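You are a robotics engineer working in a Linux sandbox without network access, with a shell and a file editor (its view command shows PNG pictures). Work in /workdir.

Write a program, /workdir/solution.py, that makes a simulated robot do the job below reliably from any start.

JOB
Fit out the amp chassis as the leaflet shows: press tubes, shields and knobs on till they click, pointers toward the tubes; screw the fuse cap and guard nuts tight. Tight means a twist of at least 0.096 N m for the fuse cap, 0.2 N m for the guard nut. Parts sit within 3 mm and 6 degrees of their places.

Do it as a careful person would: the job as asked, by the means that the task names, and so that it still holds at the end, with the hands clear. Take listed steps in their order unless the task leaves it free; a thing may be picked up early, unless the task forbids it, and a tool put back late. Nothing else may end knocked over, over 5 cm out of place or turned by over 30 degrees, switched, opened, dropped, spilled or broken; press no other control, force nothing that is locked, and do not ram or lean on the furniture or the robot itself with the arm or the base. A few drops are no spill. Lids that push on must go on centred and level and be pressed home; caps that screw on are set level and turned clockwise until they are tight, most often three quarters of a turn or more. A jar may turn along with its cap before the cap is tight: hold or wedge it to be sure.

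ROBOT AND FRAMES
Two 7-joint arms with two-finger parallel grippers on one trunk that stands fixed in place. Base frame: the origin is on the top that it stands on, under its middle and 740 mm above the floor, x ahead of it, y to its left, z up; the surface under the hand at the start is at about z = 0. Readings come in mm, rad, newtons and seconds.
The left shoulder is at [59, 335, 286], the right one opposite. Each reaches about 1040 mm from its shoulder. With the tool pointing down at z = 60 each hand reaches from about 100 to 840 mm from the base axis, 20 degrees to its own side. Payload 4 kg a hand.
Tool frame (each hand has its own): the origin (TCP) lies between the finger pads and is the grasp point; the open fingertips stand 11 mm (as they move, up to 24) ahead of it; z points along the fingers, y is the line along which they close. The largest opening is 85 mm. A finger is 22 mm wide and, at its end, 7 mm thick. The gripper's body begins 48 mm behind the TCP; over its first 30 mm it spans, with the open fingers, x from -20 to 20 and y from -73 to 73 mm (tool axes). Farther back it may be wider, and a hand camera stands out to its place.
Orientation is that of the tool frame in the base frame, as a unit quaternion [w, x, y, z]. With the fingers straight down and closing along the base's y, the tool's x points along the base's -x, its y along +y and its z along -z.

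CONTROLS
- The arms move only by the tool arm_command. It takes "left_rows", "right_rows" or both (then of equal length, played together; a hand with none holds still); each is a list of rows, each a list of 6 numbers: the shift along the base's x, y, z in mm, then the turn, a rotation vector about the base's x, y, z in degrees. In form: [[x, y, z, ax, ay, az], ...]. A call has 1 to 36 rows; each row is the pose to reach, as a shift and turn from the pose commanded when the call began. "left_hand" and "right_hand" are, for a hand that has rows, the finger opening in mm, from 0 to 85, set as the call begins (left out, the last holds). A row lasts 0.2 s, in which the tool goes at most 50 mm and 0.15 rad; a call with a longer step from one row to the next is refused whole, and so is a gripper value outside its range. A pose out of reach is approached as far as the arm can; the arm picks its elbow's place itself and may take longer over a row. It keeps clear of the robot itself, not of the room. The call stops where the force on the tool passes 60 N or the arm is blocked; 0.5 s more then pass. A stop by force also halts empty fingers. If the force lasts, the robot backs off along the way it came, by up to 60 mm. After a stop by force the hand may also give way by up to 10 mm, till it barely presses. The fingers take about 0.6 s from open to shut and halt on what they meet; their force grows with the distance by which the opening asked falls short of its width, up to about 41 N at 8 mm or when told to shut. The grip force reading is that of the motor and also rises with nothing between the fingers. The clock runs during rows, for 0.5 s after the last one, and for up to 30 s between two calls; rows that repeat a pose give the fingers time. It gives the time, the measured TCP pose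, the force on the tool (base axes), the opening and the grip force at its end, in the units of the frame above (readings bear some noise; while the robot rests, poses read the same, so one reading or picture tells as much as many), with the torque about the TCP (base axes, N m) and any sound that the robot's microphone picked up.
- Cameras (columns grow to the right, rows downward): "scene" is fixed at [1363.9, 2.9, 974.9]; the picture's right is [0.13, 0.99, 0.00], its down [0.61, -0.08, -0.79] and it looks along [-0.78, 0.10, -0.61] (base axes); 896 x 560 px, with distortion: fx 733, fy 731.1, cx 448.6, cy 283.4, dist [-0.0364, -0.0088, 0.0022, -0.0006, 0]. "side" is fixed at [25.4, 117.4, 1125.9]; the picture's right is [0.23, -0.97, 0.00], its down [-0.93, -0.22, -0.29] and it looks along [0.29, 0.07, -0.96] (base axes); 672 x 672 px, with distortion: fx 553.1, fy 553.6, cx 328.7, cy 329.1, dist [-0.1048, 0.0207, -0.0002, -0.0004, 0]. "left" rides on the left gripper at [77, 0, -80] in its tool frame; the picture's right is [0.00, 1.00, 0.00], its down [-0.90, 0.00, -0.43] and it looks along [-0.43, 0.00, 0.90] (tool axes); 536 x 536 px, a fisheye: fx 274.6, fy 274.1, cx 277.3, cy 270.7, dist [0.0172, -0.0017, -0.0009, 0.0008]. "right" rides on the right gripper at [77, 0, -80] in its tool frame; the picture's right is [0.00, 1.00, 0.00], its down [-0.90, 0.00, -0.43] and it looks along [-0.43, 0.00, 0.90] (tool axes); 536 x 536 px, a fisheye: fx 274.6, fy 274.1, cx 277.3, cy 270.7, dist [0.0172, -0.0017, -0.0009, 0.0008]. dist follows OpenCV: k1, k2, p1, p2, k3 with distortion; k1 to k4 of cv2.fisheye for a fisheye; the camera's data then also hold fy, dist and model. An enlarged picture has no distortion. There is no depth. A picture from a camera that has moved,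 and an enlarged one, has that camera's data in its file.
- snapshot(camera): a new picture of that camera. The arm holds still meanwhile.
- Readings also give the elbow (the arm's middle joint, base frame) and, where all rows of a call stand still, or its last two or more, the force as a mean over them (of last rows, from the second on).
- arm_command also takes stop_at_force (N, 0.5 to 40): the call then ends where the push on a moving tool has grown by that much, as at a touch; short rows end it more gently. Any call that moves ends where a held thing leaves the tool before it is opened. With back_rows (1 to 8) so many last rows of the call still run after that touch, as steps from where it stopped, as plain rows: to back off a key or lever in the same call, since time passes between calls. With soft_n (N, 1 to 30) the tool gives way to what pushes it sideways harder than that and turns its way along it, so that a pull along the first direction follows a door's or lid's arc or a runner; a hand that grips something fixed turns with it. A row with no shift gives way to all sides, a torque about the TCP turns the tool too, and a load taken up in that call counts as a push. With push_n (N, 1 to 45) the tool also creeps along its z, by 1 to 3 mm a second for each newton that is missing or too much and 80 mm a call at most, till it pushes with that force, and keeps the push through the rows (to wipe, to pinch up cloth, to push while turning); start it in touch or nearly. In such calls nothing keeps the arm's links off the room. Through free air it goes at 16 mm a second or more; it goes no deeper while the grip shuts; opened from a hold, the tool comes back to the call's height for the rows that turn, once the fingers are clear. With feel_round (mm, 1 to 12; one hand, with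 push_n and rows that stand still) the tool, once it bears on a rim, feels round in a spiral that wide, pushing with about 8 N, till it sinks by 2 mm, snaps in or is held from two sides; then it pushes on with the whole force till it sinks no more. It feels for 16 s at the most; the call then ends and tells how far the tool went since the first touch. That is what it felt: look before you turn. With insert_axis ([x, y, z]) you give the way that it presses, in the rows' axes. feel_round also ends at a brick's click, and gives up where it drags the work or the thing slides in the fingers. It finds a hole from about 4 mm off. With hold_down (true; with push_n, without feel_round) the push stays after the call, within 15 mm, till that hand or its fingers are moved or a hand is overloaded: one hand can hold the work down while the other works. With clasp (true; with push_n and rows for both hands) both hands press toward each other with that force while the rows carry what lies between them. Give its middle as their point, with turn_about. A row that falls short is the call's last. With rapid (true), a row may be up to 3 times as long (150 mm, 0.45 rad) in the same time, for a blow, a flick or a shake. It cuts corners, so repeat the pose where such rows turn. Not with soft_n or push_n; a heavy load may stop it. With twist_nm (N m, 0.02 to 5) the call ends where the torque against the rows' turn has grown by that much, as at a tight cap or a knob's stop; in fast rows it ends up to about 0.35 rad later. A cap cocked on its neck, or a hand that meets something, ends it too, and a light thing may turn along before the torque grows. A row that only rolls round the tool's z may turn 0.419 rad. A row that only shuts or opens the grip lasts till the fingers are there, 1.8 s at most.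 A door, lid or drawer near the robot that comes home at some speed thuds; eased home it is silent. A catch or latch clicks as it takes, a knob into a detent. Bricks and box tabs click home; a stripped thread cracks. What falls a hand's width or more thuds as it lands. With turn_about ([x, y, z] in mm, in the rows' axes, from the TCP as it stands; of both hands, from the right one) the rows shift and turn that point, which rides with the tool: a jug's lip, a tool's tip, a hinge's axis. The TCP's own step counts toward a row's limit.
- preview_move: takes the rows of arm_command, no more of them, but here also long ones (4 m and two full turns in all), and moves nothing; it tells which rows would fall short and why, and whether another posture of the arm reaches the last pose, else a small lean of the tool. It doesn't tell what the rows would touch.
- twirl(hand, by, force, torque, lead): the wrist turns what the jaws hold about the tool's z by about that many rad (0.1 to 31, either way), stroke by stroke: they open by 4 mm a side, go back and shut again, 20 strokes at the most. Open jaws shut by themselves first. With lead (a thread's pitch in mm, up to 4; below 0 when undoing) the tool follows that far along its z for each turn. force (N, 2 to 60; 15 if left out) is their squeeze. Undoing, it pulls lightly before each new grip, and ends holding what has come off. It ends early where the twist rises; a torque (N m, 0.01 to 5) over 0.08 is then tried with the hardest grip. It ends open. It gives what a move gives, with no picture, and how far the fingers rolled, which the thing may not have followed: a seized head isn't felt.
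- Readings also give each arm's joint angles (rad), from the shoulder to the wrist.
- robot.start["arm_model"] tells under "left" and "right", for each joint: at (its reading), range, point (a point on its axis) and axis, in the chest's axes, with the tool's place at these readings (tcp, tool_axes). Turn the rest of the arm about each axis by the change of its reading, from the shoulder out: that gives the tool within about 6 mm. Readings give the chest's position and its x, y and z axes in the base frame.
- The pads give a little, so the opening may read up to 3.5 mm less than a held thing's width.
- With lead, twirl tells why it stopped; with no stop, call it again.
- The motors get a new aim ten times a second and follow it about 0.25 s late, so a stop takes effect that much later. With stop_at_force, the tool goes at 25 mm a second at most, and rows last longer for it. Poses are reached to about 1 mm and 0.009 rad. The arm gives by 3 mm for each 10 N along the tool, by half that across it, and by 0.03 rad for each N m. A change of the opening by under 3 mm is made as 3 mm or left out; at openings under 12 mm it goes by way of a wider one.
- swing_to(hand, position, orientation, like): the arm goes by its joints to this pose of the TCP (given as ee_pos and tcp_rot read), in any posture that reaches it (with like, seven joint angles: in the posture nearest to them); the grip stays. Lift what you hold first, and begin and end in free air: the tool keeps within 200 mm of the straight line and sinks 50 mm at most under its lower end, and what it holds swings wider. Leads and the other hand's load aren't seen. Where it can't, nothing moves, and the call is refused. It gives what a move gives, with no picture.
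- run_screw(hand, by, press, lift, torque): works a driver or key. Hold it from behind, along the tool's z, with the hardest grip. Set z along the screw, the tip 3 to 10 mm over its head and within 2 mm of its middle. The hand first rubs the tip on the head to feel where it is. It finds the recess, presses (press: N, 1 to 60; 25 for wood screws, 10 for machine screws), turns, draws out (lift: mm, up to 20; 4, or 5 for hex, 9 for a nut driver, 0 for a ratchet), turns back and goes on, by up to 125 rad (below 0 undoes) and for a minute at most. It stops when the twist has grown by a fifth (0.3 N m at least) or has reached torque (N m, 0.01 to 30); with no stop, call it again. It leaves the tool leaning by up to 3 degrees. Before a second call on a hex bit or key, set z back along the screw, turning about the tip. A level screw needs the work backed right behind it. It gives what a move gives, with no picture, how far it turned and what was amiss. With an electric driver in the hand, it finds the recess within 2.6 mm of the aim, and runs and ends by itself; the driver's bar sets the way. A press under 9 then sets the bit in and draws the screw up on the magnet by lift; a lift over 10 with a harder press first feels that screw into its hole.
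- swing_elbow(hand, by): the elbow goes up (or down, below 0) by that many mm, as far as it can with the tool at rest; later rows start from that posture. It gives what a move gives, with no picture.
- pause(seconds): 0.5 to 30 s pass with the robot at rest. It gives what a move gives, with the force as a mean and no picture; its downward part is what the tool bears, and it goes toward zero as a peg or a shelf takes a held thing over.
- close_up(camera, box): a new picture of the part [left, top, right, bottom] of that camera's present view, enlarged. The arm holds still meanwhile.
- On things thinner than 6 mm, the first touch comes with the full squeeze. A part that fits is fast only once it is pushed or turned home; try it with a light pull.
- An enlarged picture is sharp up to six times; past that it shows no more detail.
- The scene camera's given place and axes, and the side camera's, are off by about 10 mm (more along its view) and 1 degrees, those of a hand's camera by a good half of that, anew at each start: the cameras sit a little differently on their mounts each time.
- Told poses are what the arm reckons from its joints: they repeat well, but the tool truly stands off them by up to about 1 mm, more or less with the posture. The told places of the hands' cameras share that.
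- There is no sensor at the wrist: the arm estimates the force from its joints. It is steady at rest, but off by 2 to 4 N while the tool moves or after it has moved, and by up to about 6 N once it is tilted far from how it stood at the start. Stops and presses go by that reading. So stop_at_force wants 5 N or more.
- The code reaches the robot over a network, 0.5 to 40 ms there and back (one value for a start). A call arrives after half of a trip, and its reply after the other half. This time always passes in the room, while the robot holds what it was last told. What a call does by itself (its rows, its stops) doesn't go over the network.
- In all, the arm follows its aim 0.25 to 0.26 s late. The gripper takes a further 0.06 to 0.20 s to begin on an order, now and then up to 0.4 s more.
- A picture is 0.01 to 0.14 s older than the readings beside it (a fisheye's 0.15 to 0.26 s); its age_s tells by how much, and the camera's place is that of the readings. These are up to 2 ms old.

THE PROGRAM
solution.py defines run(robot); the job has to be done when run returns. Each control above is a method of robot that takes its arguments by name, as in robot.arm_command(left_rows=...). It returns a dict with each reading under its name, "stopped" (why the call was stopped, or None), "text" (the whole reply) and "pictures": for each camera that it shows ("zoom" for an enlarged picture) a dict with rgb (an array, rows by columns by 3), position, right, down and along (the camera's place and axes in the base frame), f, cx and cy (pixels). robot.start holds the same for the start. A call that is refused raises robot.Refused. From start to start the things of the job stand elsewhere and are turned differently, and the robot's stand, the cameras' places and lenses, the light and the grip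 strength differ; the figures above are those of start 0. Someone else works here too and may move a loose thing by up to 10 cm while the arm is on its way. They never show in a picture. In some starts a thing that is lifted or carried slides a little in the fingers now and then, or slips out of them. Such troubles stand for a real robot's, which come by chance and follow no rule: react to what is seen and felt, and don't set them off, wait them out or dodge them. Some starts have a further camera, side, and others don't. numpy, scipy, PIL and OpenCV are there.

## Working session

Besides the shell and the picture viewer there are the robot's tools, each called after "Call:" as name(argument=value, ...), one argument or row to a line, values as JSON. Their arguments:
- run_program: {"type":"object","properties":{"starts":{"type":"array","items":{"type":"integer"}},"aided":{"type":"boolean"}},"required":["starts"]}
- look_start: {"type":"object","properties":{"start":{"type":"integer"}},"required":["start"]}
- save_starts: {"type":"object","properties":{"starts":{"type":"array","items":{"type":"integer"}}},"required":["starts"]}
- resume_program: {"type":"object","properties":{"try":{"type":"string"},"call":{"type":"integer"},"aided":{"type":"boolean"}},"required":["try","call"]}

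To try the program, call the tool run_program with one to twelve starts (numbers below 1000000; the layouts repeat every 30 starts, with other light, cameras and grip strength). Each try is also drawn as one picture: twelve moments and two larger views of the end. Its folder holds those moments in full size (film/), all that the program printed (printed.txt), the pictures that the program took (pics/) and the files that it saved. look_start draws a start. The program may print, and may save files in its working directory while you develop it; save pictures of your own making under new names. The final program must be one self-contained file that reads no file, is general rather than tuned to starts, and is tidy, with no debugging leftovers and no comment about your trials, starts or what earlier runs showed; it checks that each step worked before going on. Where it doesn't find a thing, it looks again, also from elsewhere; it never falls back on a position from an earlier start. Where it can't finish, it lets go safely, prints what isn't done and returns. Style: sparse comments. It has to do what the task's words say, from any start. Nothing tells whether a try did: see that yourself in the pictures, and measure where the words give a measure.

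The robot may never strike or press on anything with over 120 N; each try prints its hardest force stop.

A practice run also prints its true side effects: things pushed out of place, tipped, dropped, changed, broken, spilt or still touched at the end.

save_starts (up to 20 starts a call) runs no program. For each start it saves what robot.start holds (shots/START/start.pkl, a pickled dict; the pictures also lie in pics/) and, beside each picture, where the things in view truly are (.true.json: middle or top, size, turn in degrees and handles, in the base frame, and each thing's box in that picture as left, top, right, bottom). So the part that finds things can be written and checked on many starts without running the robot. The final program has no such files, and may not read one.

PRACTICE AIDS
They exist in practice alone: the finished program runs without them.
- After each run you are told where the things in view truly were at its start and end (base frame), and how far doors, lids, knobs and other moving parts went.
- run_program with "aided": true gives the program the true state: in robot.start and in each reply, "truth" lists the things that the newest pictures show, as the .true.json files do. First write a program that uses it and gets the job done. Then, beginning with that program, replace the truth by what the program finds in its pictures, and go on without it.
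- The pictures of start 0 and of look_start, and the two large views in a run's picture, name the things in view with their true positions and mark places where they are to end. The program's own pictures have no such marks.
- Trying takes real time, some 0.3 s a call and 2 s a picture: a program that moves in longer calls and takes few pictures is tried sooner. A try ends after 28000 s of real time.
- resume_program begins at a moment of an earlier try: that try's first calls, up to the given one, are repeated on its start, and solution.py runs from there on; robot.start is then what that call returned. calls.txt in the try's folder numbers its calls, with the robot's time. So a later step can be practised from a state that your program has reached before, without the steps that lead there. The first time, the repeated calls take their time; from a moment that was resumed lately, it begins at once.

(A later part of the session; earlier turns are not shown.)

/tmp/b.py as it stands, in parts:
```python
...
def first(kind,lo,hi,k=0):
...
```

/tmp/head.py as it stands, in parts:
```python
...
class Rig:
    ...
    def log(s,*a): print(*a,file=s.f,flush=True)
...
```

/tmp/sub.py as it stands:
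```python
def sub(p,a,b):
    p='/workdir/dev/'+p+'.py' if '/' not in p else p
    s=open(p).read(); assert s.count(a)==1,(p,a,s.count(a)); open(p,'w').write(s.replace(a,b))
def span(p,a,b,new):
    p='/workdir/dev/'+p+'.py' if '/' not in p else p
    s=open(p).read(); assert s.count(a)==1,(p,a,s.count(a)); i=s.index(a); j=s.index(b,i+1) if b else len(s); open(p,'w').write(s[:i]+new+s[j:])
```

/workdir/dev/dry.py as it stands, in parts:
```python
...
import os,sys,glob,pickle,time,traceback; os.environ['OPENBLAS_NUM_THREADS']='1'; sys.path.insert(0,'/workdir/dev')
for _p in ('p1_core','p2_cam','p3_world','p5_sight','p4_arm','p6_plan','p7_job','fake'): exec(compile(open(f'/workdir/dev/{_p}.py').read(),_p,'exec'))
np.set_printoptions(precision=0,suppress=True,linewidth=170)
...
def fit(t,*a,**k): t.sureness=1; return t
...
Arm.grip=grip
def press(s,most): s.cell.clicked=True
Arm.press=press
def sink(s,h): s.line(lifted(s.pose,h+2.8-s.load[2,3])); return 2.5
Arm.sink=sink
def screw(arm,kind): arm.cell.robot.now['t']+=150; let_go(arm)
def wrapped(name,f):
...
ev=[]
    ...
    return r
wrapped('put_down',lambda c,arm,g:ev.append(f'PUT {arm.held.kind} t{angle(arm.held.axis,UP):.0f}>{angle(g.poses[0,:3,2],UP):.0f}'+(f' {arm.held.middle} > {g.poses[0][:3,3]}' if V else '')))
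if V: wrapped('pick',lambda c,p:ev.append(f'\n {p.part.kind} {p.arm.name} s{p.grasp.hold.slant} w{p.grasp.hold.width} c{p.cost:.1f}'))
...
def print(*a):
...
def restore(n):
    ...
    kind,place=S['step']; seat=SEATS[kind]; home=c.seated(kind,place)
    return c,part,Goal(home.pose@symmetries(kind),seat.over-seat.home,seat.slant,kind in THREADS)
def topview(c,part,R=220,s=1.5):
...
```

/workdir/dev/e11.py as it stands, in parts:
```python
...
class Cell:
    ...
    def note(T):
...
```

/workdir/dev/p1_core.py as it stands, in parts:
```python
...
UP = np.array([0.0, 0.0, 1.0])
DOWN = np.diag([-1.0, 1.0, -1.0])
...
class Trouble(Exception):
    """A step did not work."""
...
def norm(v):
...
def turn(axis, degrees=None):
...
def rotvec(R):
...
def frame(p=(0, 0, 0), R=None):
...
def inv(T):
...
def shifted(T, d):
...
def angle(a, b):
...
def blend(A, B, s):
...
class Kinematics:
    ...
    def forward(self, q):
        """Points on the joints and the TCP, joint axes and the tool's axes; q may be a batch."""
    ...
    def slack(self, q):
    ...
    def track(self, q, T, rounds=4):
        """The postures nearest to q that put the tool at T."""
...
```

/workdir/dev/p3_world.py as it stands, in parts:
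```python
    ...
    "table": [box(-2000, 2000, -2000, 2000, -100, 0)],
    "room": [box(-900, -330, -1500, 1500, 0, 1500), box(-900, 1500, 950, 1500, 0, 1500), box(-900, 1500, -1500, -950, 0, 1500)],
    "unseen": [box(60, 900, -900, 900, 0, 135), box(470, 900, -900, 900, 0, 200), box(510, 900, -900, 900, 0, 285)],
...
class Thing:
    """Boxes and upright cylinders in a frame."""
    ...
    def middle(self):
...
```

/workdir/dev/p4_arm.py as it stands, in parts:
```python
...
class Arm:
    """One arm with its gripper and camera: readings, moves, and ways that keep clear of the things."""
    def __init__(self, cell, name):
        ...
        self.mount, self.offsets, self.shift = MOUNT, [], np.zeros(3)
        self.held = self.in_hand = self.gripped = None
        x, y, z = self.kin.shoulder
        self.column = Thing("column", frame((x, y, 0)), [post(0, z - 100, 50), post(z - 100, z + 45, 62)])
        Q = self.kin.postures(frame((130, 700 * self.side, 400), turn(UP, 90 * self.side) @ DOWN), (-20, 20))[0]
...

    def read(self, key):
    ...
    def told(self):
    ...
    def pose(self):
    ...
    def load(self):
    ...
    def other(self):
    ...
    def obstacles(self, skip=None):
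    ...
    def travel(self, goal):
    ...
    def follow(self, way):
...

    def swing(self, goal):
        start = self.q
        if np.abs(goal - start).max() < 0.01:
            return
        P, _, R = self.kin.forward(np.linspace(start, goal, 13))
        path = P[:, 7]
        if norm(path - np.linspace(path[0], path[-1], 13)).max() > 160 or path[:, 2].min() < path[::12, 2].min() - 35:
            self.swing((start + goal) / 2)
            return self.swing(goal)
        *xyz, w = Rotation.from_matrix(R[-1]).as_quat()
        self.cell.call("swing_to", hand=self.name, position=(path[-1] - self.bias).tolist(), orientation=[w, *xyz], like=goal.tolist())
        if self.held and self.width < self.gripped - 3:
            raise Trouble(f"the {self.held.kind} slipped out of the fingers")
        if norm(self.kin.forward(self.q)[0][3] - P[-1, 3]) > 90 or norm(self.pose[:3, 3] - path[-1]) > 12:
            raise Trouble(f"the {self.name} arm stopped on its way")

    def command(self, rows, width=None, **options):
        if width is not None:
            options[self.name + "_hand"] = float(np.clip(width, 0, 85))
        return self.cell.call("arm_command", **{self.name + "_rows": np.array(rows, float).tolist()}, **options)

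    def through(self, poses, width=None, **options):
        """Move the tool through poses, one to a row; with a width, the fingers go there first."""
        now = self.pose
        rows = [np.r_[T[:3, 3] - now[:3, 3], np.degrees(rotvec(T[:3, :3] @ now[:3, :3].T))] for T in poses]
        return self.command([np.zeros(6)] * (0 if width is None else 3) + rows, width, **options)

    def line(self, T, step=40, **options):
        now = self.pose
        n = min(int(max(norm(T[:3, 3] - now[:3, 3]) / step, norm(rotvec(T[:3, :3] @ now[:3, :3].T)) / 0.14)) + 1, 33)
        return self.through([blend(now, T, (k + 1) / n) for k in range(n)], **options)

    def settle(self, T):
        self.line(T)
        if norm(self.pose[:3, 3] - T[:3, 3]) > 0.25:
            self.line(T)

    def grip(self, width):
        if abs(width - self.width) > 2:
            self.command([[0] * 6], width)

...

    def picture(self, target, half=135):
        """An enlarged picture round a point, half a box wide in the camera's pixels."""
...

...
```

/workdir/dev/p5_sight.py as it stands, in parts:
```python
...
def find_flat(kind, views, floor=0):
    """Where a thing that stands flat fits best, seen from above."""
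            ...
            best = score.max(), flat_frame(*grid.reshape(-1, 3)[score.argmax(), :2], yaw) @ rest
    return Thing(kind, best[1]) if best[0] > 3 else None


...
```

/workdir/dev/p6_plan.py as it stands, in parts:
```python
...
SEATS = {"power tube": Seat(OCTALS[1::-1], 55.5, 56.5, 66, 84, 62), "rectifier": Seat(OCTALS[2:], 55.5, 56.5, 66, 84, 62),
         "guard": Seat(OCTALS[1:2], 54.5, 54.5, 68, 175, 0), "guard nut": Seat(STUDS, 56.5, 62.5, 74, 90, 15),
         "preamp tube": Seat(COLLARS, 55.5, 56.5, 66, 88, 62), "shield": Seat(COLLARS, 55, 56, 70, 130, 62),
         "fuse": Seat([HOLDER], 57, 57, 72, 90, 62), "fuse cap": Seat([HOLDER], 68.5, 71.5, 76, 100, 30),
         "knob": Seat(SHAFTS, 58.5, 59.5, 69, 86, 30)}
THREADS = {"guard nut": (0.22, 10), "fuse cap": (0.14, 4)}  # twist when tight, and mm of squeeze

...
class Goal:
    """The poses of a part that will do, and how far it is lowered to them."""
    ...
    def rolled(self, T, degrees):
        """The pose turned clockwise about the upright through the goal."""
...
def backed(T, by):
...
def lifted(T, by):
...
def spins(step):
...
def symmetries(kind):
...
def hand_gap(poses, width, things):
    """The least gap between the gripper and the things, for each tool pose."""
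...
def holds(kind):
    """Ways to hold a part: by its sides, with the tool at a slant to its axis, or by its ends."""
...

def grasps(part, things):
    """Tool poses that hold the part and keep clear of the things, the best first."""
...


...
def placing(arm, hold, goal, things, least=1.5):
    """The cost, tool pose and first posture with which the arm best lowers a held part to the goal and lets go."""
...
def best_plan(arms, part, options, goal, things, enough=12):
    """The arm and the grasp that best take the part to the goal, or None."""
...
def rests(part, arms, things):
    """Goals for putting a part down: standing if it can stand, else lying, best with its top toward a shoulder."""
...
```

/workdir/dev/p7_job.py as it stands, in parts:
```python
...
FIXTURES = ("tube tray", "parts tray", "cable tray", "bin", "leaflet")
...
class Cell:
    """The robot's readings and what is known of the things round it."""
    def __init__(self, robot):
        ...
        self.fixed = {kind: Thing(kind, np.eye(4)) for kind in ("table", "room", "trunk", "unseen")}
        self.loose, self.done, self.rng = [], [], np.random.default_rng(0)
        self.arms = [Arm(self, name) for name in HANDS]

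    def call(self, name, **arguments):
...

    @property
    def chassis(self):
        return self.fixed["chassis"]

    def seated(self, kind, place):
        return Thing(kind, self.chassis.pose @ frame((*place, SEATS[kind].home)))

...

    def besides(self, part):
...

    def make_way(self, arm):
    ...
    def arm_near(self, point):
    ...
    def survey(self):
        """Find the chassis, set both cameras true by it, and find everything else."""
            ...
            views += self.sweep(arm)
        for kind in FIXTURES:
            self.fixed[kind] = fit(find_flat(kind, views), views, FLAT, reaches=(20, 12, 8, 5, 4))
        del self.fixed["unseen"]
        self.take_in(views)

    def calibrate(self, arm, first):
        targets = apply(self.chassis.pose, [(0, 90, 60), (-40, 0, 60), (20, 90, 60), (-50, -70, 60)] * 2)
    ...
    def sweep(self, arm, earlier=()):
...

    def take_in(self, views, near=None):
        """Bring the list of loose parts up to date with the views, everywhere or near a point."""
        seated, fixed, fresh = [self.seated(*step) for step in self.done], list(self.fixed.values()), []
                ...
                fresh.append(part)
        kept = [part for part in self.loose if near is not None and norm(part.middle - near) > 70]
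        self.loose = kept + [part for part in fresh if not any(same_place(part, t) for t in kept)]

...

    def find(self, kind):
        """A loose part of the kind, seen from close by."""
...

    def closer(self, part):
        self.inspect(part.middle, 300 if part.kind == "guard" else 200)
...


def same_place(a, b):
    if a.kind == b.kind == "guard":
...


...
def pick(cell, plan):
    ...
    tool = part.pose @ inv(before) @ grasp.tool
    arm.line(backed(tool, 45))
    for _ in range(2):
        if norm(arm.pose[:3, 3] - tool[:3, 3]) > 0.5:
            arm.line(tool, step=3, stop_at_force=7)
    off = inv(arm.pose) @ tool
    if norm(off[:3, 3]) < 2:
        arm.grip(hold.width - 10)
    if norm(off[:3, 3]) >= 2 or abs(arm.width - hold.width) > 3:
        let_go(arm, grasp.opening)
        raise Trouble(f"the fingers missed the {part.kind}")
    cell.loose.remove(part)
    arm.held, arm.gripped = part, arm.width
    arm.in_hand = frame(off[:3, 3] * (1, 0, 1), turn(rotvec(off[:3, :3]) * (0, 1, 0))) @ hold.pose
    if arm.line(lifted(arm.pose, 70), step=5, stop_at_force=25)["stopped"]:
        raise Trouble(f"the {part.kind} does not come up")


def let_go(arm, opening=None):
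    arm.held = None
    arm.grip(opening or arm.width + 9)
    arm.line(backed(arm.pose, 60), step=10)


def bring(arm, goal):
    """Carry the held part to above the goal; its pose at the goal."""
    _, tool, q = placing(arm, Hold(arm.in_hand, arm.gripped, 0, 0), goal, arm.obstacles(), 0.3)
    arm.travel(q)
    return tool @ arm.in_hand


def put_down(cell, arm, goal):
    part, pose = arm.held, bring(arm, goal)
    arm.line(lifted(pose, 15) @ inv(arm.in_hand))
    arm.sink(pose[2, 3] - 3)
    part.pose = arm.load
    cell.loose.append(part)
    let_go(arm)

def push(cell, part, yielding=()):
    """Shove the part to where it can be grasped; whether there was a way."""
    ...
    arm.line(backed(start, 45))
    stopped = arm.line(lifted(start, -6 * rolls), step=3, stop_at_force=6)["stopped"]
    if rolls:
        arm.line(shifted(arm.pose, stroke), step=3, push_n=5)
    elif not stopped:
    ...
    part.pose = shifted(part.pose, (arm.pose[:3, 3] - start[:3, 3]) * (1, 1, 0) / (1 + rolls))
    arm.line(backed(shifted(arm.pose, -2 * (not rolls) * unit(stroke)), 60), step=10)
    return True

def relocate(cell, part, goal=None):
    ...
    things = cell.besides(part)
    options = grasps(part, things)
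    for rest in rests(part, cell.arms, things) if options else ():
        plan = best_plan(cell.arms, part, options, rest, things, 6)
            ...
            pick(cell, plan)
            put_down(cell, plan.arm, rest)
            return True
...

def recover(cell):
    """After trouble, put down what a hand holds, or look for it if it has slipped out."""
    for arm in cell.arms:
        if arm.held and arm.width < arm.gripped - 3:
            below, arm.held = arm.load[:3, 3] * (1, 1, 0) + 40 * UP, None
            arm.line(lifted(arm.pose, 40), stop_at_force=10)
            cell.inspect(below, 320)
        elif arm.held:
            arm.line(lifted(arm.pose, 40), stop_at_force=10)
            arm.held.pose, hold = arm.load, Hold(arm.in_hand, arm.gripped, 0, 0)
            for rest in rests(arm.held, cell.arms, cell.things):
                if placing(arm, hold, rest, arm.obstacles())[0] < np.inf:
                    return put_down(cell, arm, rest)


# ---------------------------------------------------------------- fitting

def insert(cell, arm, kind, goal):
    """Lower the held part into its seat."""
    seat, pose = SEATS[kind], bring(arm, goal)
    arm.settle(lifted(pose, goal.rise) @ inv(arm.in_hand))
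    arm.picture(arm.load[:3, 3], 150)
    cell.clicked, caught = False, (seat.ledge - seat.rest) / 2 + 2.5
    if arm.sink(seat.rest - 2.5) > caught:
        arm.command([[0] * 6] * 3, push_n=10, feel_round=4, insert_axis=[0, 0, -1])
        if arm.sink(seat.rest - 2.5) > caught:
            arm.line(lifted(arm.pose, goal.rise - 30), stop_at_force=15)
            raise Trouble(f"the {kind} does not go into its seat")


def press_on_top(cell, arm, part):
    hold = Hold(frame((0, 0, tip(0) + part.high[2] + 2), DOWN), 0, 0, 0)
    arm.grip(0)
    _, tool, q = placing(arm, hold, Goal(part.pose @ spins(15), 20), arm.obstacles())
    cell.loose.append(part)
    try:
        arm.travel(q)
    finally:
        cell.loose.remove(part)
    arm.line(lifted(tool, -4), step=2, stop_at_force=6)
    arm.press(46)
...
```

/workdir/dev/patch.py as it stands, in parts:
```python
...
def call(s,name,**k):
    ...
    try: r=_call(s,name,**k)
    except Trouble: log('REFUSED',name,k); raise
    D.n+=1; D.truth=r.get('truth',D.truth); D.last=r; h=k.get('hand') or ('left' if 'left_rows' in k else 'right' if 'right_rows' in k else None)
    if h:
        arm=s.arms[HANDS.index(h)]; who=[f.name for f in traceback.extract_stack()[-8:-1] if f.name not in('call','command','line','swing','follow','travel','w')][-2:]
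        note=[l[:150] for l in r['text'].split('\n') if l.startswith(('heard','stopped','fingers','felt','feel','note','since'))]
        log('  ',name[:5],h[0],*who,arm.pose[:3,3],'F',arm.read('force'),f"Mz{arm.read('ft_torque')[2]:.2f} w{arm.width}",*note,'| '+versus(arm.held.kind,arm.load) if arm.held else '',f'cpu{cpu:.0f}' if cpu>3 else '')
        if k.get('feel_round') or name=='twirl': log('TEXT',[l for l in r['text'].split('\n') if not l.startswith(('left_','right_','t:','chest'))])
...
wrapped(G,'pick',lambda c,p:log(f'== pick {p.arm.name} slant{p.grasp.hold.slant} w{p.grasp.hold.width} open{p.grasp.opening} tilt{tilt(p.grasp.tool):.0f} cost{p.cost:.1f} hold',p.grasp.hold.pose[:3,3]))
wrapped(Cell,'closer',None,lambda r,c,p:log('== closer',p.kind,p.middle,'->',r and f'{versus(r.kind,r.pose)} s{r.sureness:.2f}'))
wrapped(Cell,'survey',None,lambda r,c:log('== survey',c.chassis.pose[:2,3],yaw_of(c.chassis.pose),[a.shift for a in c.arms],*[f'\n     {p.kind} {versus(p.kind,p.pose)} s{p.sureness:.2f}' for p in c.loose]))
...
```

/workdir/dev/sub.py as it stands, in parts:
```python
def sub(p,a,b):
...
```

View /workdir/view/a.png

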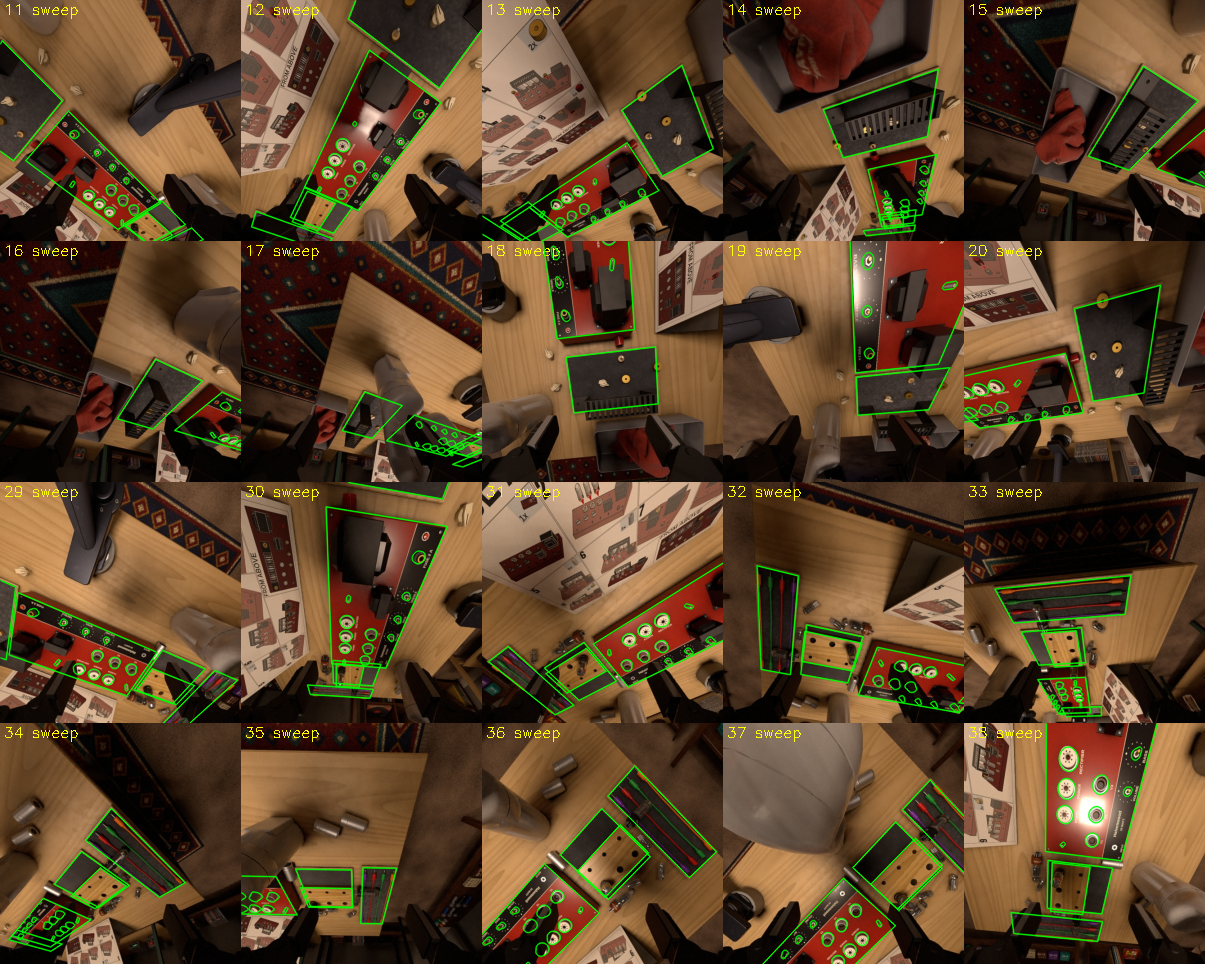

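```bash
cd /workdir && cat dev/e12.py | cut -c1-220; ls runs/014*; cut -c1-150 runs/014*/printed.txt | tail -60
```

```text
def run(robot):
    b=Exp(robot); h='right'; ch=vec(324.5,70)
    which=which_of(robot,(0,30,60))
    def carry(name,src,zg,w,dst,zs,yaw,yaw2,hi=230):
        b.log('=====',name)
        b.to(h,(*src,hi),yaw,w=w); b.to(h,(*src,zg),yaw,hold=1); b.go(h,w=0,hold=4); b.st(h,'grip'); b.to(h,(*src,hi),yaw)
        b.to(h,(*dst,hi),yaw2); b.to(h,(*dst,zs),yaw2,hold=1); b.st(h,'above')
        b.rel(h,(0,0,-40),step=2,stop_at_force=6); b.st(h,'touch')
    def yaw(name,dst): return [t['yaw'] for t in b.now['truth'] if t['name']==name and norm(vec(*t['centre'][:2])-dst)<40]
    def curve(name,dst,n,step,w=0):
        b.go(h,w=w,hold=4); o=[]
        for i in range(n):
            b.call('arm_command',right_rows=[[0,0,0,0,0,-step]]); o.append(f"{wrap(yaw_of(b.tool(h))-180):.0f}:{yaw(name,dst)[0]:.0f}:{b.now['right_ft_torque'][2]:.2f}"+''.join(l for l in b.now['text'].split('\n') if 'he
        b.log('curve',*o)
    b.swing(h,frame((330,-250,260),turn(UP,-90)@DOWN))
    if which==0:
        carry('guard',(334,-336),130,70,ch+(59,62),130+45+26,-1,-91+1,280); b.go(h,w=70,hold=3); b.rel(h,(0,0,110)); dst=ch+(58.5,184)
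        b.to(h,(*dst,280),-90,w=35)
        for y in (-90,-105,-120,-130,-140):
            b.to(h,(*dst,280),y); b.to(h,(*dst,190),y); b.rel(h,(0,0,-70),step=4,stop_at_force=6)
            if not b.now['stopped']: b.rel(h,(0,0,-50),step=2,stop_at_force=6)
            b.st(h,'probe'); b.rel(h,(0,0,100))
        return
    name,src,zg,dst,zs,tq=('fuse cap',(381,-233),38,ch+(-71,-160),116,.07) if which==1 else ('guard nut',(494,-211),33,ch+(59,184),105,.07)
    if which==1:
        carry('fuse',(395,-205),54,25,ch+(-71,-160),54+66+6,-90,-90); b.go(h,w=25,hold=3); b.rel(h,(0,0,70))
    carry(name,src,zg,40,dst,zs,-90,-45 if which==1 else -90,260)
    for i in range(6):
        r=b.call('twirl',hand=h,by=15,force=12,torque=tq,lead=1); b.st(h,'twirl'); b.log(yaw(name,dst))
        if 'rose' in r['text']: break
    p=b.tool(h)[:3,3]+b.bias[h]; p[2]=(103 if which==1 else 85)
    b.to(h,p,-70); curve(name,dst,14,1.5); b.go(h,w=35,hold=3)
    for t in (.12,.2,.3,.5,.8):
        b.to(h,p,-70); b.go(h,w=0,hold=4); b.call('arm_command',right_rows=[[0,0,0,0,0,-1.5*i] for i in range(1,25)],twist_nm=t); b.st(h,f'twist{t}'); b.log(yaw(name,dst)); b.go(h,w=35,hold=3)
    for t in (.2,.35,.6,1.2):
        b.to(h,p,-70); b.call('twirl',hand=h,by=1,force=30,torque=t,lead=1); b.st(h,f'twirl{t}'); b.log(yaw(name,dst))
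    b.rel(h,(0,0,70))
runs/014_start0:
calls.txt
film
film.png
log.txt
pics
printed.txt
solution.py

runs/014_start30:
calls.txt
film
film.png
log.txt
pics
printed.txt
solution.py

runs/014_start60:
calls.txt
film
film.png
log.txt
pics
printed.txt
solution.py
```

```bash
cd /workdir && for s in 30 60; do grep -v "^ *TEXT" runs/014_start$s/log.txt | sed -E 's/ +/ /g' | grep -E "curve|twist|twirl" | cut -c1-330 | cut -c1-260 | head -24; done
```

```text
twirl [253.7 -89.8 100.1] 175 F [-0.3, -0.5, 1.5] Mz 0.01 w 37.3 95 ['fingers rolled: 14.992', 'strokes: 6']
twirl [253.8 -89.9 97.7] 156 F [-0.3, 1.2, 2.3] Mz 0.01 w 36.1 135 ['fingers rolled: 6.51', 'strokes: 5', 'stopped: the twist at the wrist rose to the torque asked for']
curve -71:143:0.06 -73:142:0.13 -74:140:0.13 -75:139:0.20 -77:138:0.06 -79:136:0.07 -80:135:0.05 -82:133:0.15 -83:132:0.18 -84:130:0.12 -86:130:0.36 -87:130:0.39 -89:130:0.32 -90:130:0.36
twist0.12 [253.9 -89.7 102.5] -70 F [-1.8, -0.9, 0.9] Mz -0.12 w 24.4 156 ['stopped in row 2 (right hand): the torque grew by the amount asked; the commanded pose is now the measured one']
twist0.2 [253.6 -89.6 102.9] -71 F [-2.7, -0.7, 0.2] Mz -0.18 w 24.4 162 ['stopped in row 3 (right hand): the torque grew by the amount asked; the commanded pose is now the measured one']
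twist0.3 [253.6 -89.5 102.9] -71 F [-2.4, -1.2, 0.3] Mz -0.09 w 24.4 167 ['stopped in row 3 (right hand): the torque grew by the amount asked; the commanded pose is now the measured one']
twist0.5 [253.5 -89.4 102.9] -73 F [-2.1, 0.3, 1.4] Mz -0.01 w 24.4 172 ['stopped in row 3 (right hand): the torque grew by the amount asked; the commanded pose is now the measured one']
twist0.8 [253.8 -89.7 103. ] -105 F [0.8, -0.4, 1.2] Mz 0.35 w 23.9 185 
twirl0.2 [253.7 -89.7 103.4] -74 F [-1.5, -2.1, 1.8] Mz 0.03 w 36.1 200 ['fingers rolled: 0.017', 'strokes: 2', 'stopped: the twist at the wrist rose to the torque asked for']
twirl0.35 [253.6 -90. 103.5] -81 F [-1.4, 0.2, 0.7] Mz -0.09 w 36.1 213 ['fingers rolled: 0.14', 'strokes: 2', 'stopped: the twist at the wrist rose to the torque asked for']
twirl0.6 [253.6 -89.9 102.2] -127 F [-0.4, -3.1, 2.1] Mz -0.05 w 36.1 221 ['fingers rolled: 0.995', 'strokes: 1']
twirl1.2 [254.1 -89.7 103.5] -127 F [-3.3, -1.8, 0.7] Mz 0.01 w 36.1 230 ['fingers rolled: 0.995', 'strokes: 1']
twirl [383.3 253.8 85.6] 130 F [-1.3, 2.7, -2.7] Mz -0.06 w 36.3 88 ['fingers rolled: 14.992', 'strokes: 6']
twirl [382.9 254.1 82.1] 70 F [-1.4, 1.4, -0.9] Mz -0.09 w 37.3 148 ['fingers rolled: 13.614', 'strokes: 5']
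twirl [382.9 254.3 80.6] 166 F [-2.2, 0.7, -0.1] Mz -0.11 w 36.3 202 ['fingers rolled: 8.744', 'strokes: 5', 'stopped: the twist at the wrist rose to the torque asked for']
curve -71:130:0.06 -73:128:0.13 -74:127:0.07 -75:126:0.17 -77:124:0.17 -78:123:0.17 -80:121:0.25 -81:120:0.23 -83:118:0.20 -84:118:0.11 -86:118:0.06 -87:118:0.13 -89:118:0.21 -90:118:0.23
twist0.12 [383.8 253.7 84.4] -70 F [0.1, 0.9, -1.9] Mz -0.24 w 24.8 224 ['stopped in row 2 (right hand): the torque grew by the amount asked; the commanded pose is now the measured one']
twist0.2 [383.4 254.5 85.8] -72 F [0.4, 1.7, -2.4] Mz -0.37 w 24.4 229 ['stopped in row 3 (right hand): the torque grew by the amount asked; the commanded pose is now the measured one']
twist0.3 [383.2 255.2 85.3] -73 F [-0.3, 1.4, -1.6] Mz -0.04 w 24.4 234 ['stopped in row 3 (right hand): the torque grew by the amount asked; the commanded pose is now the measured one']
twist0.5 [383.5 254. 85. ] -105 F [2.4, 2.9, 0.0] Mz 0.38 w 24.8 248 
twist0.8 [383.7 254.6 85.3] -105 F [-1.7, 2.3, -1.9] Mz 0.33 w 24.8 260 
twirl0.2 [383.5 254.1 85.1] -75 F [-0.9, 1.9, -1.0] Mz -0.02 w 37.5 275 ['fingers rolled: 0.035', 'strokes: 2', 'stopped: the twist at the wrist rose to the torque asked for']
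twirl0.35 [383.7 253.8 85.3] -101 F [-2.4, 0.7, -1.1] Mz 0.0 w 37.5 289 ['fingers rolled: 0.471', 'strokes: 2', 'stopped: the twist at the wrist rose to the torque asked for']
twirl0.6 [383.1 254.5 84.7] -127 F [-1.3, 0.3, -1.3] Mz -0.05 w 37.5 298 ['fingers rolled: 0.995', 'strokes: 1']
twirl1.2 [383.5 254.2 85.5] -127 F [-1.7, 1.4, -0.6] Mz -0.1 w 37.5 306 ['fingers rolled: 0.995', 'strokes: 1']
```

```bash
cd /workdir && python3 - <<'E'
exec(open('/tmp/sub.py').read())
sub('p3_world','''box(-900, 1500, 950, 1500, 0, 1500), box(-900, 1500, -1500, -950, 0, 1500)],''','''box(900, 1500, -1500, 1500, 0, 1500),
             box(-900, 1500, 950, 1500, 0, 1500), box(-900, 1500, -1500, -950, 0, 1500)],''')
sub('p4_arm','''        self.held = self.in_hand = self.gripped = None
''','''        self.held = self.in_hand = self.gripped = None
        self.ordered = self.told
''')
sub('p4_arm','''    @property
    def q(self):''','''    @property
    def aim(self):
        return shifted(self.ordered, self.bias)

    @property
    def q(self):''')
span('p4_arm','    def swing(self, goal):','    def picture(self','''    def swing(self, goal):
        start = self.q
        if np.abs(goal - start).max() < 0.01:
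            return
        P, _, R = self.kin.forward(np.linspace(start, goal, 13))
        path, end = P[:, 7], frame(P[-1, 7] - self.bias, R[-1])
        if norm(path - np.linspace(path[0], path[-1], 13)).max() < 160 and path[:, 2].min() > path[::12, 2].min() - 35:
            *xyz, w = Rotation.from_matrix(R[-1]).as_quat()
            try:
                reply = self.cell.call("swing_to", hand=self.name, position=end[:3, 3].tolist(), orientation=[w, *xyz], like=goal.tolist())
            except Trouble:
                if np.abs(goal - start).max() < 0.15:
                    raise
            else:
                self.moved(reply, end)
                if norm(self.kin.forward(self.q)[0][3] - P[-1, 3]) > 90 or norm(self.pose[:3, 3] - path[-1]) > 12:
                    raise Trouble(f"the {self.name} arm stopped on its way")
                return
        self.follow([(start + goal) / 2, goal])

    def moved(self, reply, end):
        """Note the pose that the arm is now told to hold, and see that its load is still there."""
        off = norm(end[:3, 3] - self.told[:3, 3]) - 3 - norm(self.read("force"))
        self.ordered = self.told if reply["stopped"] or off > 0 else end
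        if self.held and (self.width < self.gripped - 3 or "left the tool" in reply["text"]):
            self.cell.lost, self.held = Thing(self.held.kind, self.load), None
            raise Trouble(f"the {self.cell.lost.kind} slipped out of the fingers")

    def through(self, poses, width=None, **options):
        """Move the tool through poses, one to a row; with a width, the fingers go there first. Whether it was stopped."""
        now = self.aim
        rows = [np.r_[T[:3, 3] - now[:3, 3], np.degrees(rotvec(T[:3, :3] @ now[:3, :3].T))].tolist() for T in poses]
        if width is not None:
            rows, options[self.name + "_hand"] = [[0] * 6] * 3 * bool(rows) + (rows or [[0] * 6]), float(np.clip(width, 0, 85))
        reply = self.cell.call("arm_command", **{self.name + "_rows": rows}, **options)
        self.moved(reply, self.told if "push_n" in options else shifted([now, *poses][-1], -self.bias))
        return bool(reply["stopped"])

    def line(self, T, step=40, **options):
        now = self.aim
        n = min(int(max(norm(T[:3, 3] - now[:3, 3]) / step, norm(rotvec(T[:3, :3] @ now[:3, :3].T)) / 0.14)) + 1, 33)
        return self.through([blend(now, T, (k + 1) / n) for k in range(n)], **options)

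    def grip(self, width):
        if abs(width - self.width) > 2:
            self.through([], width)

    def sink(self, tool):
        """Go down toward a pose till the tool or its load touches something; how far above the pose it stays."""
        for _ in range(2):
            if self.pose[2, 3] - tool[2, 3] < 1 or not self.line(tool, step=2, stop_at_force=6):
                break
        return self.pose[2, 3] - tool[2, 3]

    def press(self, most):
        """Push straight down, harder and harder, till a click is heard; then ease off."""
        top, start = self.pose[2, 3], self.read("force")[2]
        for _ in range(int(most / 2.5)):
            if self.cell.clicked or self.read("force")[2] - start > most or self.pose[2, 3] < top - 7:
                break
            self.line(lifted(self.aim, -2.2), step=1.2)
        self.line(lifted(self.aim, self.pose[2, 3] - self.aim[2, 3]), step=5)

''')
sub('p5_sight','if best[0] > 3 else None','if best[0] > 0.5 else None')
sub('p7_job','''        self.loose, self.done, self.rng = [], [], np.random.default_rng(0)
''','''        self.loose, self.done, self.rng = [], [], np.random.default_rng(0)
        self.lost, self.failures = None, 0
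''')
sub('p7_job','''        for kind in FIXTURES:
            self.fixed[kind] = fit(find_flat(kind, views), views, FLAT, reaches=(20, 12, 8, 5, 4))
''','''        for kind in FIXTURES:
            if not (fixture := find_flat(kind, views)):
                views += [view for arm in arms for view in self.sweep(arm, views)]
            if fixture := fixture or find_flat(kind, views):
                self.fixed[kind] = fit(fixture, views, FLAT, reaches=(20, 12, 8, 5, 4))
''')
span('p7_job','    def find(self, kind):','    def closer(','''    def left_over(self, kind):
        """The loose parts of a kind, and how many more there must be."""
        count = PARTS[kind] - sum(step[0] == kind for step in self.done)
        parts = sorted((part for part in self.loose if part.kind == kind), key=lambda part: -part.sureness)[:count]
        return parts, count - len(parts)

    def seek(self, kind, near, spare=0):
        """Look about, first near a point, till no more than the spare parts of a kind are missing."""
        views = []
        for arm in sorted(self.arms, key=lambda arm: arm is not self.arm_near(near)) * 2:
            if self.left_over(kind)[1] > spare:
                views += self.sweep(arm, views)
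                self.take_in(views[-20:], near, 0)

    def find(self, kind):
        """A loose part of the kind, seen from close by."""
        where = self.chassis.middle
        for _ in range(6):
            parts, missing = self.left_over(kind)
            self.seek(kind, where, len(parts) + missing - 1)
            if not (parts := self.left_over(kind)[0]):
                break
            guess = max(parts, key=lambda part: part.middle[2] + 30 * self.failures * self.rng.random())
            if part := self.closer(guess):
                return part
            where = guess.middle
        raise Trouble(f"no {kind} is to be found")

''')
sub('p7_job','def take_in(self, views, near=None):\n        """Bring the list of loose parts up to date with the views, everywhere or near a point."""','def take_in(self, views, near=UP, radius=70):\n        """Add what the views show to the loose parts, and forget what was known near a point."""')
sub('p7_job','if near is not None and norm(part.middle - near) > 70]','if norm(part.middle - near) > radius]')
sub('p7_job','''def same_place(a, b):''','''    def grasps(self, part):
        """After failures the order is shuffled, so that another grasp gets its turn."""
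        options = grasps(part, self.besides(part))
        luck = {id(grasp.hold): self.rng.normal(0, 0.5 * min(self.failures, 3)) for grasp in options}
        return sorted((grasp._replace(cost=grasp.cost + luck[id(grasp.hold)]) for grasp in options), key=lambda grasp: grasp.cost)


def same_place(a, b):'''.replace('    def grasps','@@    def grasps'))
s=open('dev/p7_job.py').read().replace('\n\n\n@@','\n\n'); open('dev/p7_job.py','w').write(s)
span('p7_job','    arm.line(backed(tool, 45))\n    for _ in range(2):','def bring(','''    arm.line(backed(tool, 45))
    for _ in range(2):
        if not arm.line(tool, step=3, stop_at_force=7):
            break
    if reached := norm(arm.pose[:3, 3] - tool[:3, 3]) < 2.5:
        arm.grip(hold.width - 10)
    if not reached or abs(arm.width - hold.width) > 3.5:
        let_go(arm, grasp.opening)
        raise Trouble(f"the fingers missed the {part.kind}")
    cell.loose.remove(part)
    off, arm.held, arm.gripped = inv(arm.pose) @ tool, part, arm.width
    arm.in_hand = frame(off[:3, 3] * (1, 0, 1), turn(rotvec(off[:3, :3]) * (0, 1, 0))) @ hold.pose
    if arm.line(lifted(arm.aim, 70), step=5, stop_at_force=25):
        let_go(arm, grasp.opening)
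        raise Trouble(f"the {part.kind} does not come up")


def let_go(arm, opening=None):
    if arm.held:
        arm.held.pose = arm.load
        arm.cell.loose.append(arm.held)
    arm.held = None
    arm.grip(opening or arm.width + 9)
    arm.line(backed(arm.aim, 60), step=10)


''')
span('p7_job','def bring(','def push(','''def bring(arm, goal):
    """Carry the held part to above the goal; the tool's pose at the goal."""
    _, tool, q = placing(arm, Hold(arm.in_hand, arm.gripped, 0, 0), goal, arm.obstacles(), 0.3)
    arm.travel(q)
    return tool


def put_down(arm, goal):
    arm.sink(lifted(bring(arm, goal), -4))
    let_go(arm)


''')
sub('p7_job','''stop_at_force=6)["stopped"]
    if rolls:
        arm.line(shifted(arm.pose, stroke)''','''stop_at_force=6)
    if rolls:
        arm.line(shifted(arm.aim, stroke)''')
sub('p7_job','arm.line(backed(shifted(arm.pose, -2 *','arm.line(backed(shifted(arm.aim, -2 *')
sub('p7_job','options = grasps(part, things)\n    for rest','options = cell.grasps(part)\n    for rest')
sub('p7_job','put_down(cell, plan.arm, rest)','put_down(plan.arm, rest)')
span('p7_job','def recover(cell):',None,'''def recover(cell):
    """After trouble, put down what a hand holds, and look for what has slipped out."""
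    for arm in cell.arms:
        if arm.held:
            arm.line(lifted(arm.aim, 30), step=10, stop_at_force=15)
            arm.held.pose, hold = arm.load, Hold(arm.in_hand, arm.gripped, 0, 0)
            goals = (rest for rest in rests(arm.held, cell.arms, cell.things) if placing(arm, hold, rest, arm.obstacles())[0] < np.inf)
            if not (goal := next(goals, None)):
                raise Trouble(f"there is no place to put the {arm.held.kind} down")
            put_down(arm, goal)
    if part := cell.lost:
        cell.lost, below = None, part.middle * (1, 1, 0) + 40 * UP
        cell.inspect(below, 320)
        cell.seek(part.kind, below)


# ---------------------------------------------------------------- fitting

def insert(cell, arm, kind, goal):
    """Lower the held part into its seat."""
    seat = SEATS[kind]
    low = lifted(bring(arm, goal), seat.rest - seat.home - 3)
    arm.picture(arm.load[:3, 3], 150)
    cell.clicked, caught = False, (seat.ledge - seat.rest) / 2 + 3
    if arm.sink(low) > caught:
        arm.through([arm.aim] * 3, push_n=10, feel_round=4, insert_axis=[0, 0, -1])
        if arm.sink(lifted(arm.aim, low[2, 3] - arm.aim[2, 3])) > caught:
            arm.line(lifted(arm.aim, seat.over - arm.load[2, 3]), step=5, stop_at_force=15)
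            raise Trouble(f"the {kind} does not go into its seat")


def come_over(cell, part, options, goal, opening):
    """Bring the better hand to above a part in its seat; the arm, and the tool's pose for the hold."""
    things = cell.besides(part)
    plans = [(*placing(arm, hold, goal, things + arm.other.aside), arm, hold) for arm in cell.arms for hold in options]
    _, tool, q, arm, _ = min(plans, key=lambda plan: plan[0] + plan[4].cost + norm(plan[3].pose[:3, 3] - part.middle) / 300)
    cell.make_way(arm)
    arm.grip(opening)
    arm.travel(q)
    return arm, tool


def press_on_top(cell, part, home):
    hold = Hold(frame((0, 0, tip(0) + home.high[2] + 2), DOWN), 0, 0, 0)
    arm, tool = come_over(cell, part, [hold], Goal(home.pose @ spins(15), 25), 0)
    arm.sink(lifted(tool, -4))
    arm.press(46)
    arm.line(backed(arm.aim, 60))


def screw(cell, part, home):
    """Run the part down stroke by stroke, till the pads slip on it against the full twist."""
    seat, width = SEATS[part.kind], BANDS[part.kind][0][2]
    goal = Goal(home.pose @ spins(6), 35, screwed=True)
    arm, tool = come_over(cell, part, [hold for hold in holds(part.kind) if hold.slant == 0], goal, width + 9)
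    things, ends = arm.obstacles(part), []
    for way in (-5, 5):
        end, q = 3 * way, arm.kin.track(arm.q, tool)[0]
        while abs(end) < 90:
            q, reached = arm.kin.track(q, pose := goal.rolled(tool, end + way))
            if not reached or arm.kin.slack(q) < 0.1 or hand_gap(pose[None], width + 9, things)[0] < 1:
                break
            end += way
        ends.append(end)

    def roll(start, end, opening):
        high = lifted(tool, max(height, 0))
        arm.through([goal.rolled(high, by) for by in np.linspace(start, end, int(abs(end - start) / 8) + 2)[1:]], opening)
        return arm.read("ft_torque")[2]

    height, at, met = np.clip(part.pose[2, 3], seat.home, seat.rest) - seat.home, 0, 0
    if not arm.line(lifted(tool, height), step=4, stop_at_force=9):
        while height > -3 and met < 2:
            roll(at, ends[0], None if at else width + 9)
            twist, at, gripped = roll(*ends, width - 10), ends[1], arm.width
            arm.grip(width + 9)
            height -= (ends[1] - ends[0]) / 360
            met = met + 1 if twist - arm.read("ft_torque")[2] > TIGHT and height < 1.5 else 0
            if abs(gripped - width) > 3:
                break
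    let_go(arm, width + 9)
    if met < 2:
        raise Trouble(f"the {part.kind} does not get tight")


def sits(part, home, slack=3):
    off = inv(home.pose) @ part.pose
    return norm(off[:2, 3]) < slack and angle(off[:3, 2], UP) < 3 * slack and -4 < off[2, 3] < 10


def install(cell, kind, place):
    seat, home = SEATS[kind], cell.seated(kind, place)
    part = next((part for part in cell.loose if part.kind == kind and kind in THREADED and sits(part, home)), None)
    if not part:
        part = cell.find(kind)
        home = cell.seated(kind, place)
        goal = Goal(home.pose @ symmetries(kind), seat.over - seat.home, seat.slant)
        if not (plan := best_plan(cell.arms, part, cell.grasps(part), goal, cell.besides(part))):
            return make_room(cell, part, goal)
        pick(cell, plan)
        insert(cell, plan.arm, kind, goal)
        if kind in CLICKING:
            plan.arm.press(28)
        let_go(plan.arm)
        plan.arm.picture(home.middle, 150)
    try:
        if kind in THREADED:
            screw(cell, part, home)
        if kind in CLICKING and not cell.clicked:
            press_on_top(cell, part, home)
        if kind in CLICKING and not cell.clicked:
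            raise Trouble(f"the {kind} does not click")
    except Trouble:
        cell.inspect(home.middle)
        raise
    cell.loose.remove(part)
    cell.done.append((kind, place))


def run(robot):
    cell = Cell(robot)
    steps = [(kind, place) for kind, seat in SEATS.items() for place in seat.places]
    try:
        cell.survey()
        for step in steps:
            cell.failures = 0
            for _ in range(12):
                try:
                    recover(cell)
                    install(cell, *step)
                except Trouble as trouble:
                    print(trouble)
                    cell.failures += 1
                if step in cell.done:
                    break
            else:
                break
        recover(cell)
        cell.make_way(None)
    except Trouble as trouble:
        print(trouble)
    missing = [kind for kind, place in steps if (kind, place) not in cell.done]
    print("Not done: " + ", ".join(missing) if missing else "All parts are fitted.")
''')
sub('p6_plan','THREADS = {"guard nut": (0.22, 10), "fuse cap": (0.14, 4)}  # twist when tight, and mm of squeeze','THREADED, CLICKING, TIGHT = ("guard nut", "fuse cap"), ("power tube", "rectifier", "preamp tube", "shield", "knob"), 0.2')
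sub('p6_plan','62.5, 74, 90, 15)','62.5, 74, 90, 45)')
sub('p6_plan','71.5, 76, 100, 30)','71.5, 76, 100, 52)')
sub('patch',"wrapped(Cell,'closer'","wrapped(G,'screw',lambda c,p,h:log('== screw',p.kind))\nwrapped(G,'press_on_top',lambda c,p,h:log('== top',p.kind))\nwrapped(Cell,'closer'")
sub('patch',"""arm.pose[:3,3],'F'""","""arm.pose[:3,3],'d',arm.pose[:3,3]-(np.array(k['position'])+arm.bias if 'position' in k else arm.aim[:3,3]+k[h+'_rows'][-1][:3]),'F'""")
sub('patch',"not in('call','command','line','swing','follow','travel','w')","not in('call','through','line','swing','follow','travel','w')")
sub('patch',"except Trouble: log('REFUSED',name,k); raise","except Trouble as e: log('REFUSED',name,e,np.array(k.get('like',0))); raise")
sub('patch',"log('  ',name[:5]","if who[-1:]==['roll'] or who[:1]==['screw']: note.append(str([(t['centre'][2],t['yaw']) for t in D.truth if t['name'] in('guard nut','fuse cap') and norm(np.array(t['centre'])-arm.pose[:3,3])<40]))\n        log('  ',name[:5]")
sub('dry','def sink(s,h): s.line(lifted(s.pose,h+2.8-s.load[2,3])); return 2.5','def sink(s,T): s.line(lifted(T,3)); return 3')
sub('dry',"def screw(arm,kind): arm.cell.robot.now['t']+=150; let_go(arm)","TIGHT=-1")
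sub('dry',"lambda c,arm,g:ev.append","lambda arm,g:ev.append")
sub('dry',"seat.slant,kind in THREADS)","seat.slant)")
sub('dry',"def press(s,most)","""_through=Arm.through
def through(s,p,width=None,**k):
    r=_through(s,p,width,**k)
    if width and sys._getframe(1).f_code.co_name=='roll' and width<20: s.cell.now[s.name+'_width']=s.cell.robot.now[s.name+'_width']=width+10
    return r
Arm.through=through
def press(s,most)""")
E
grep -n "def swing" -B6 dev/p4_arm.py | head -20; (V=1 timeout 500 python3 dev/dry.py 1 2 > /tmp/d1.txt 2>&1 &  timeout 500 python3 dev/dry.py 4 5 7 8 > /tmp/d2.txt 2>&1; wait); cut -c1-400 /tmp/d1.txt /tmp/d2.txt
```

```text
156-        self.follow(way)
157-
158-    def follow(self, way):
159-        for q in way:
160-            self.swing(q)
161-
162:    def swing(self, goal):
1 robot 1044 cpu 23 
 power tube left s0 w29.5 c0.3; 
 power tube left s60 w29.5 c2.3; 
 rectifier left s0 w37.6 c0.4; 
 guard right s0 w46 c1.6; 
 guard nut right s0 w25 c2.2; 
 guard nut right s15 w25 c4.8; 
 preamp tube left s0 w21 c2.0; 
 preamp tube left s180 w59.0 c5.2; PUT preamp tube t91>90 [421. 381.  10.] > [539. 319.  10.]; PUSH preamp tube 36; 
 preamp tube right s180 w59.0 c7.7; PUT preamp tube t89>90 [234. 152.  10.] > [539. 234.  10.]; 
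 preamp tube left s90 w21 c1.8; PUT preamp tube t90>90 [510. 320.  10.] > [539. 319.  10.]; 
 preamp tube left s90 w21 c1.8; PUT preamp tube t90>90 [510. 320.  10.] > [539. 319.  10.]; 
 preamp tube left s90 w21 c1.4; PUT preamp tube t90>90 [510. 320.  10.] > [539. 319.  10.]; 
 preamp tube left s90 w21 c1.8; PUT preamp tube t90>90 [510. 320.  10.] > [539. 319.  10.]; 
 preamp tube left s90 w21 c1.4; PUT preamp tube t90>90 [510. 320.  10.] > [539. 319.  10.]; 
 preamp tube left s90 w21 c1.8; PUT preamp tube t90>90 [510. 320.  10.] > [539. 319.  10.]; 
 preamp tube left s90 w21 c1.4; PUT preamp tube t90>90 [510. 320.  10.] > [539. 319.  10.]; 
 preamp tube left s90 w21 c1.8; PUT preamp tube t90>90 [510. 320.  10.] > [539. 319.  10.]; 
 preamp tube left s90 w21 c1.4; PUT preamp tube t90>90 [510. 320.  10.] > [539. 319.  10.]; !! Not done: preamp tube, preamp tube, shield, shield, shield, fuse, fuse
2 robot 1106 cpu 25 
 power tube left s0 w29.5 c0.6; 
 power tube left s60 w29.5 c3.1; 
 rectifier left s60 w37.6 c4.8; 
 guard right s0 w46 c2.5; 
 guard nut right s0 w25 c2.5; 
 guard nut right s0 w25 c2.6; 
 preamp tube left s60 w21 c5.4; 
 preamp tube right s180 w59.0 c7.2; PUT preamp tube t91>90 [343. 528.  10.] > [ 539. -245.   10.]; 
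 preamp tube right s60 w21 c8.5; 
 preamp tube right s90 w21 c1.7; PUT preamp tube t90>90 [ 510. -250.   10.] > [ 539. -266.   10.]; 
 preamp tube right s90 w21 c1.9; PUT preamp tube t90>90 [ 510. -270.   10.] > [ 539. -266.   10.]; 
 preamp tube right s90 w21 c1.4; PUT preamp tube t90>90 [ 510. -270.   10.] > [ 539. -266.   10.]; 
 preamp tube right s90 w21 c1.9; PUT preamp tube t90>90 [ 510. -270.   10.] > [ 539. -266.   10.]; 
 preamp tube right s90 w21 c1.4; PUT preamp tube t90>90 [ 510. -270.   10.] > [ 539. -266.   10.]; 
 preamp tube right s90 w21 c1.9; PUT preamp tube t90>90 [ 510. -270.   10.] > [ 539. -266.   10.]; 
 preamp tube right s90 w21 c1.4; PUT preamp tube t90>90 [ 510. -270.   10.] > [ 539. -266.   10.]; 
 preamp tube right s90 w21 c1.9; PUT preamp tube t90>90 [ 510. -270.   10.] > [ 539. -266.   10.]; 
 preamp tube right s90 w21 c1.4; PUT preamp tube t90>90 [ 510. -270.   10.] > [ 539. -266.   10.]; 
 preamp tube right s90 w21 c1.9; PUT preamp tube t90>90 [ 510. -270.   10.] > [ 539. -266.   10.]; 
 preamp tube right s90 w21 c1.4; PUT preamp tube t90>90 [ 510. -270.   10.] > [ 539. -266.   10.]; 
 preamp tube right s90 w21 c1.9; PUT preamp tube t90>90 [ 510. -270.   10.] > [ 539. -266.   10.]; !! Not done: preamp tube, shield, shield, shield, fuse, fuse cap, knob, k
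4 robot 1032 cpu 21 PUT preamp tube t91>90; PUT preamp tube t90>90 x12; !! Not done: preamp tube, shield, shield, shield, fuse, fuse cap, knob, k
5 robot 996 cpu 20 PUT preamp tube t114>90; PUT preamp tube t89>90; PUT preamp tube t90>90 x10; !! Not done: preamp tube, preamp tube, shield, shield, shield, fuse, fuse
7 robot 1011 cpu 19 PUT preamp tube t90>90 x12; !! Not done: preamp tube, shield, shield, shield, fuse, fuse cap, knob, k
8 robot 1060 cpu 21 PUT preamp tube t90>90 x12; !! Not done: preamp tube, preamp tube, shield, shield, shield, fuse, fuse
```

```bash
cd /workdir && python3 - <<'E'
exec(open('/tmp/sub.py').read())
sub('dry','s.line(lifted(T,3)); return 3','s.line(lifted(T,4)); return 3')
E
(timeout 500 python3 dev/dry.py 1 2 23 > /tmp/d1.txt 2>&1 &  timeout 500 python3 dev/dry.py 4 5 7 8 > /tmp/d2.txt 2>&1; wait); cut -c1-400 /tmp/d1.txt /tmp/d2.txt
```

```text
1 robot 1525 cpu 32 PUT preamp tube t91>90; PUSH preamp tube 36; PUT preamp tube t89>90; PUT fuse cap t90>90
2 robot 1489 cpu 34 PUT preamp tube t91>90; PUT shield t90>90; PUT fuse cap t89>90; PUT knob t0>0
23 robot 1291 cpu 28 PUT preamp tube t90>90; PUT shield t90>90; PUT fuse cap t90>0
4 robot 1270 cpu 33 PUT preamp tube t91>90; PUT knob t0>0 x2
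5 robot 1303 cpu 29 PUT preamp tube t114>90; PUT preamp tube t89>90; PUT shield t90>90
7 robot 1236 cpu 28 PUT preamp tube t90>90; PUT shield t90>90
8 robot 1509 cpu 33 PUT preamp tube t90>90 x2; PUT shield t90>90 x2; PUT fuse cap t89>90
```

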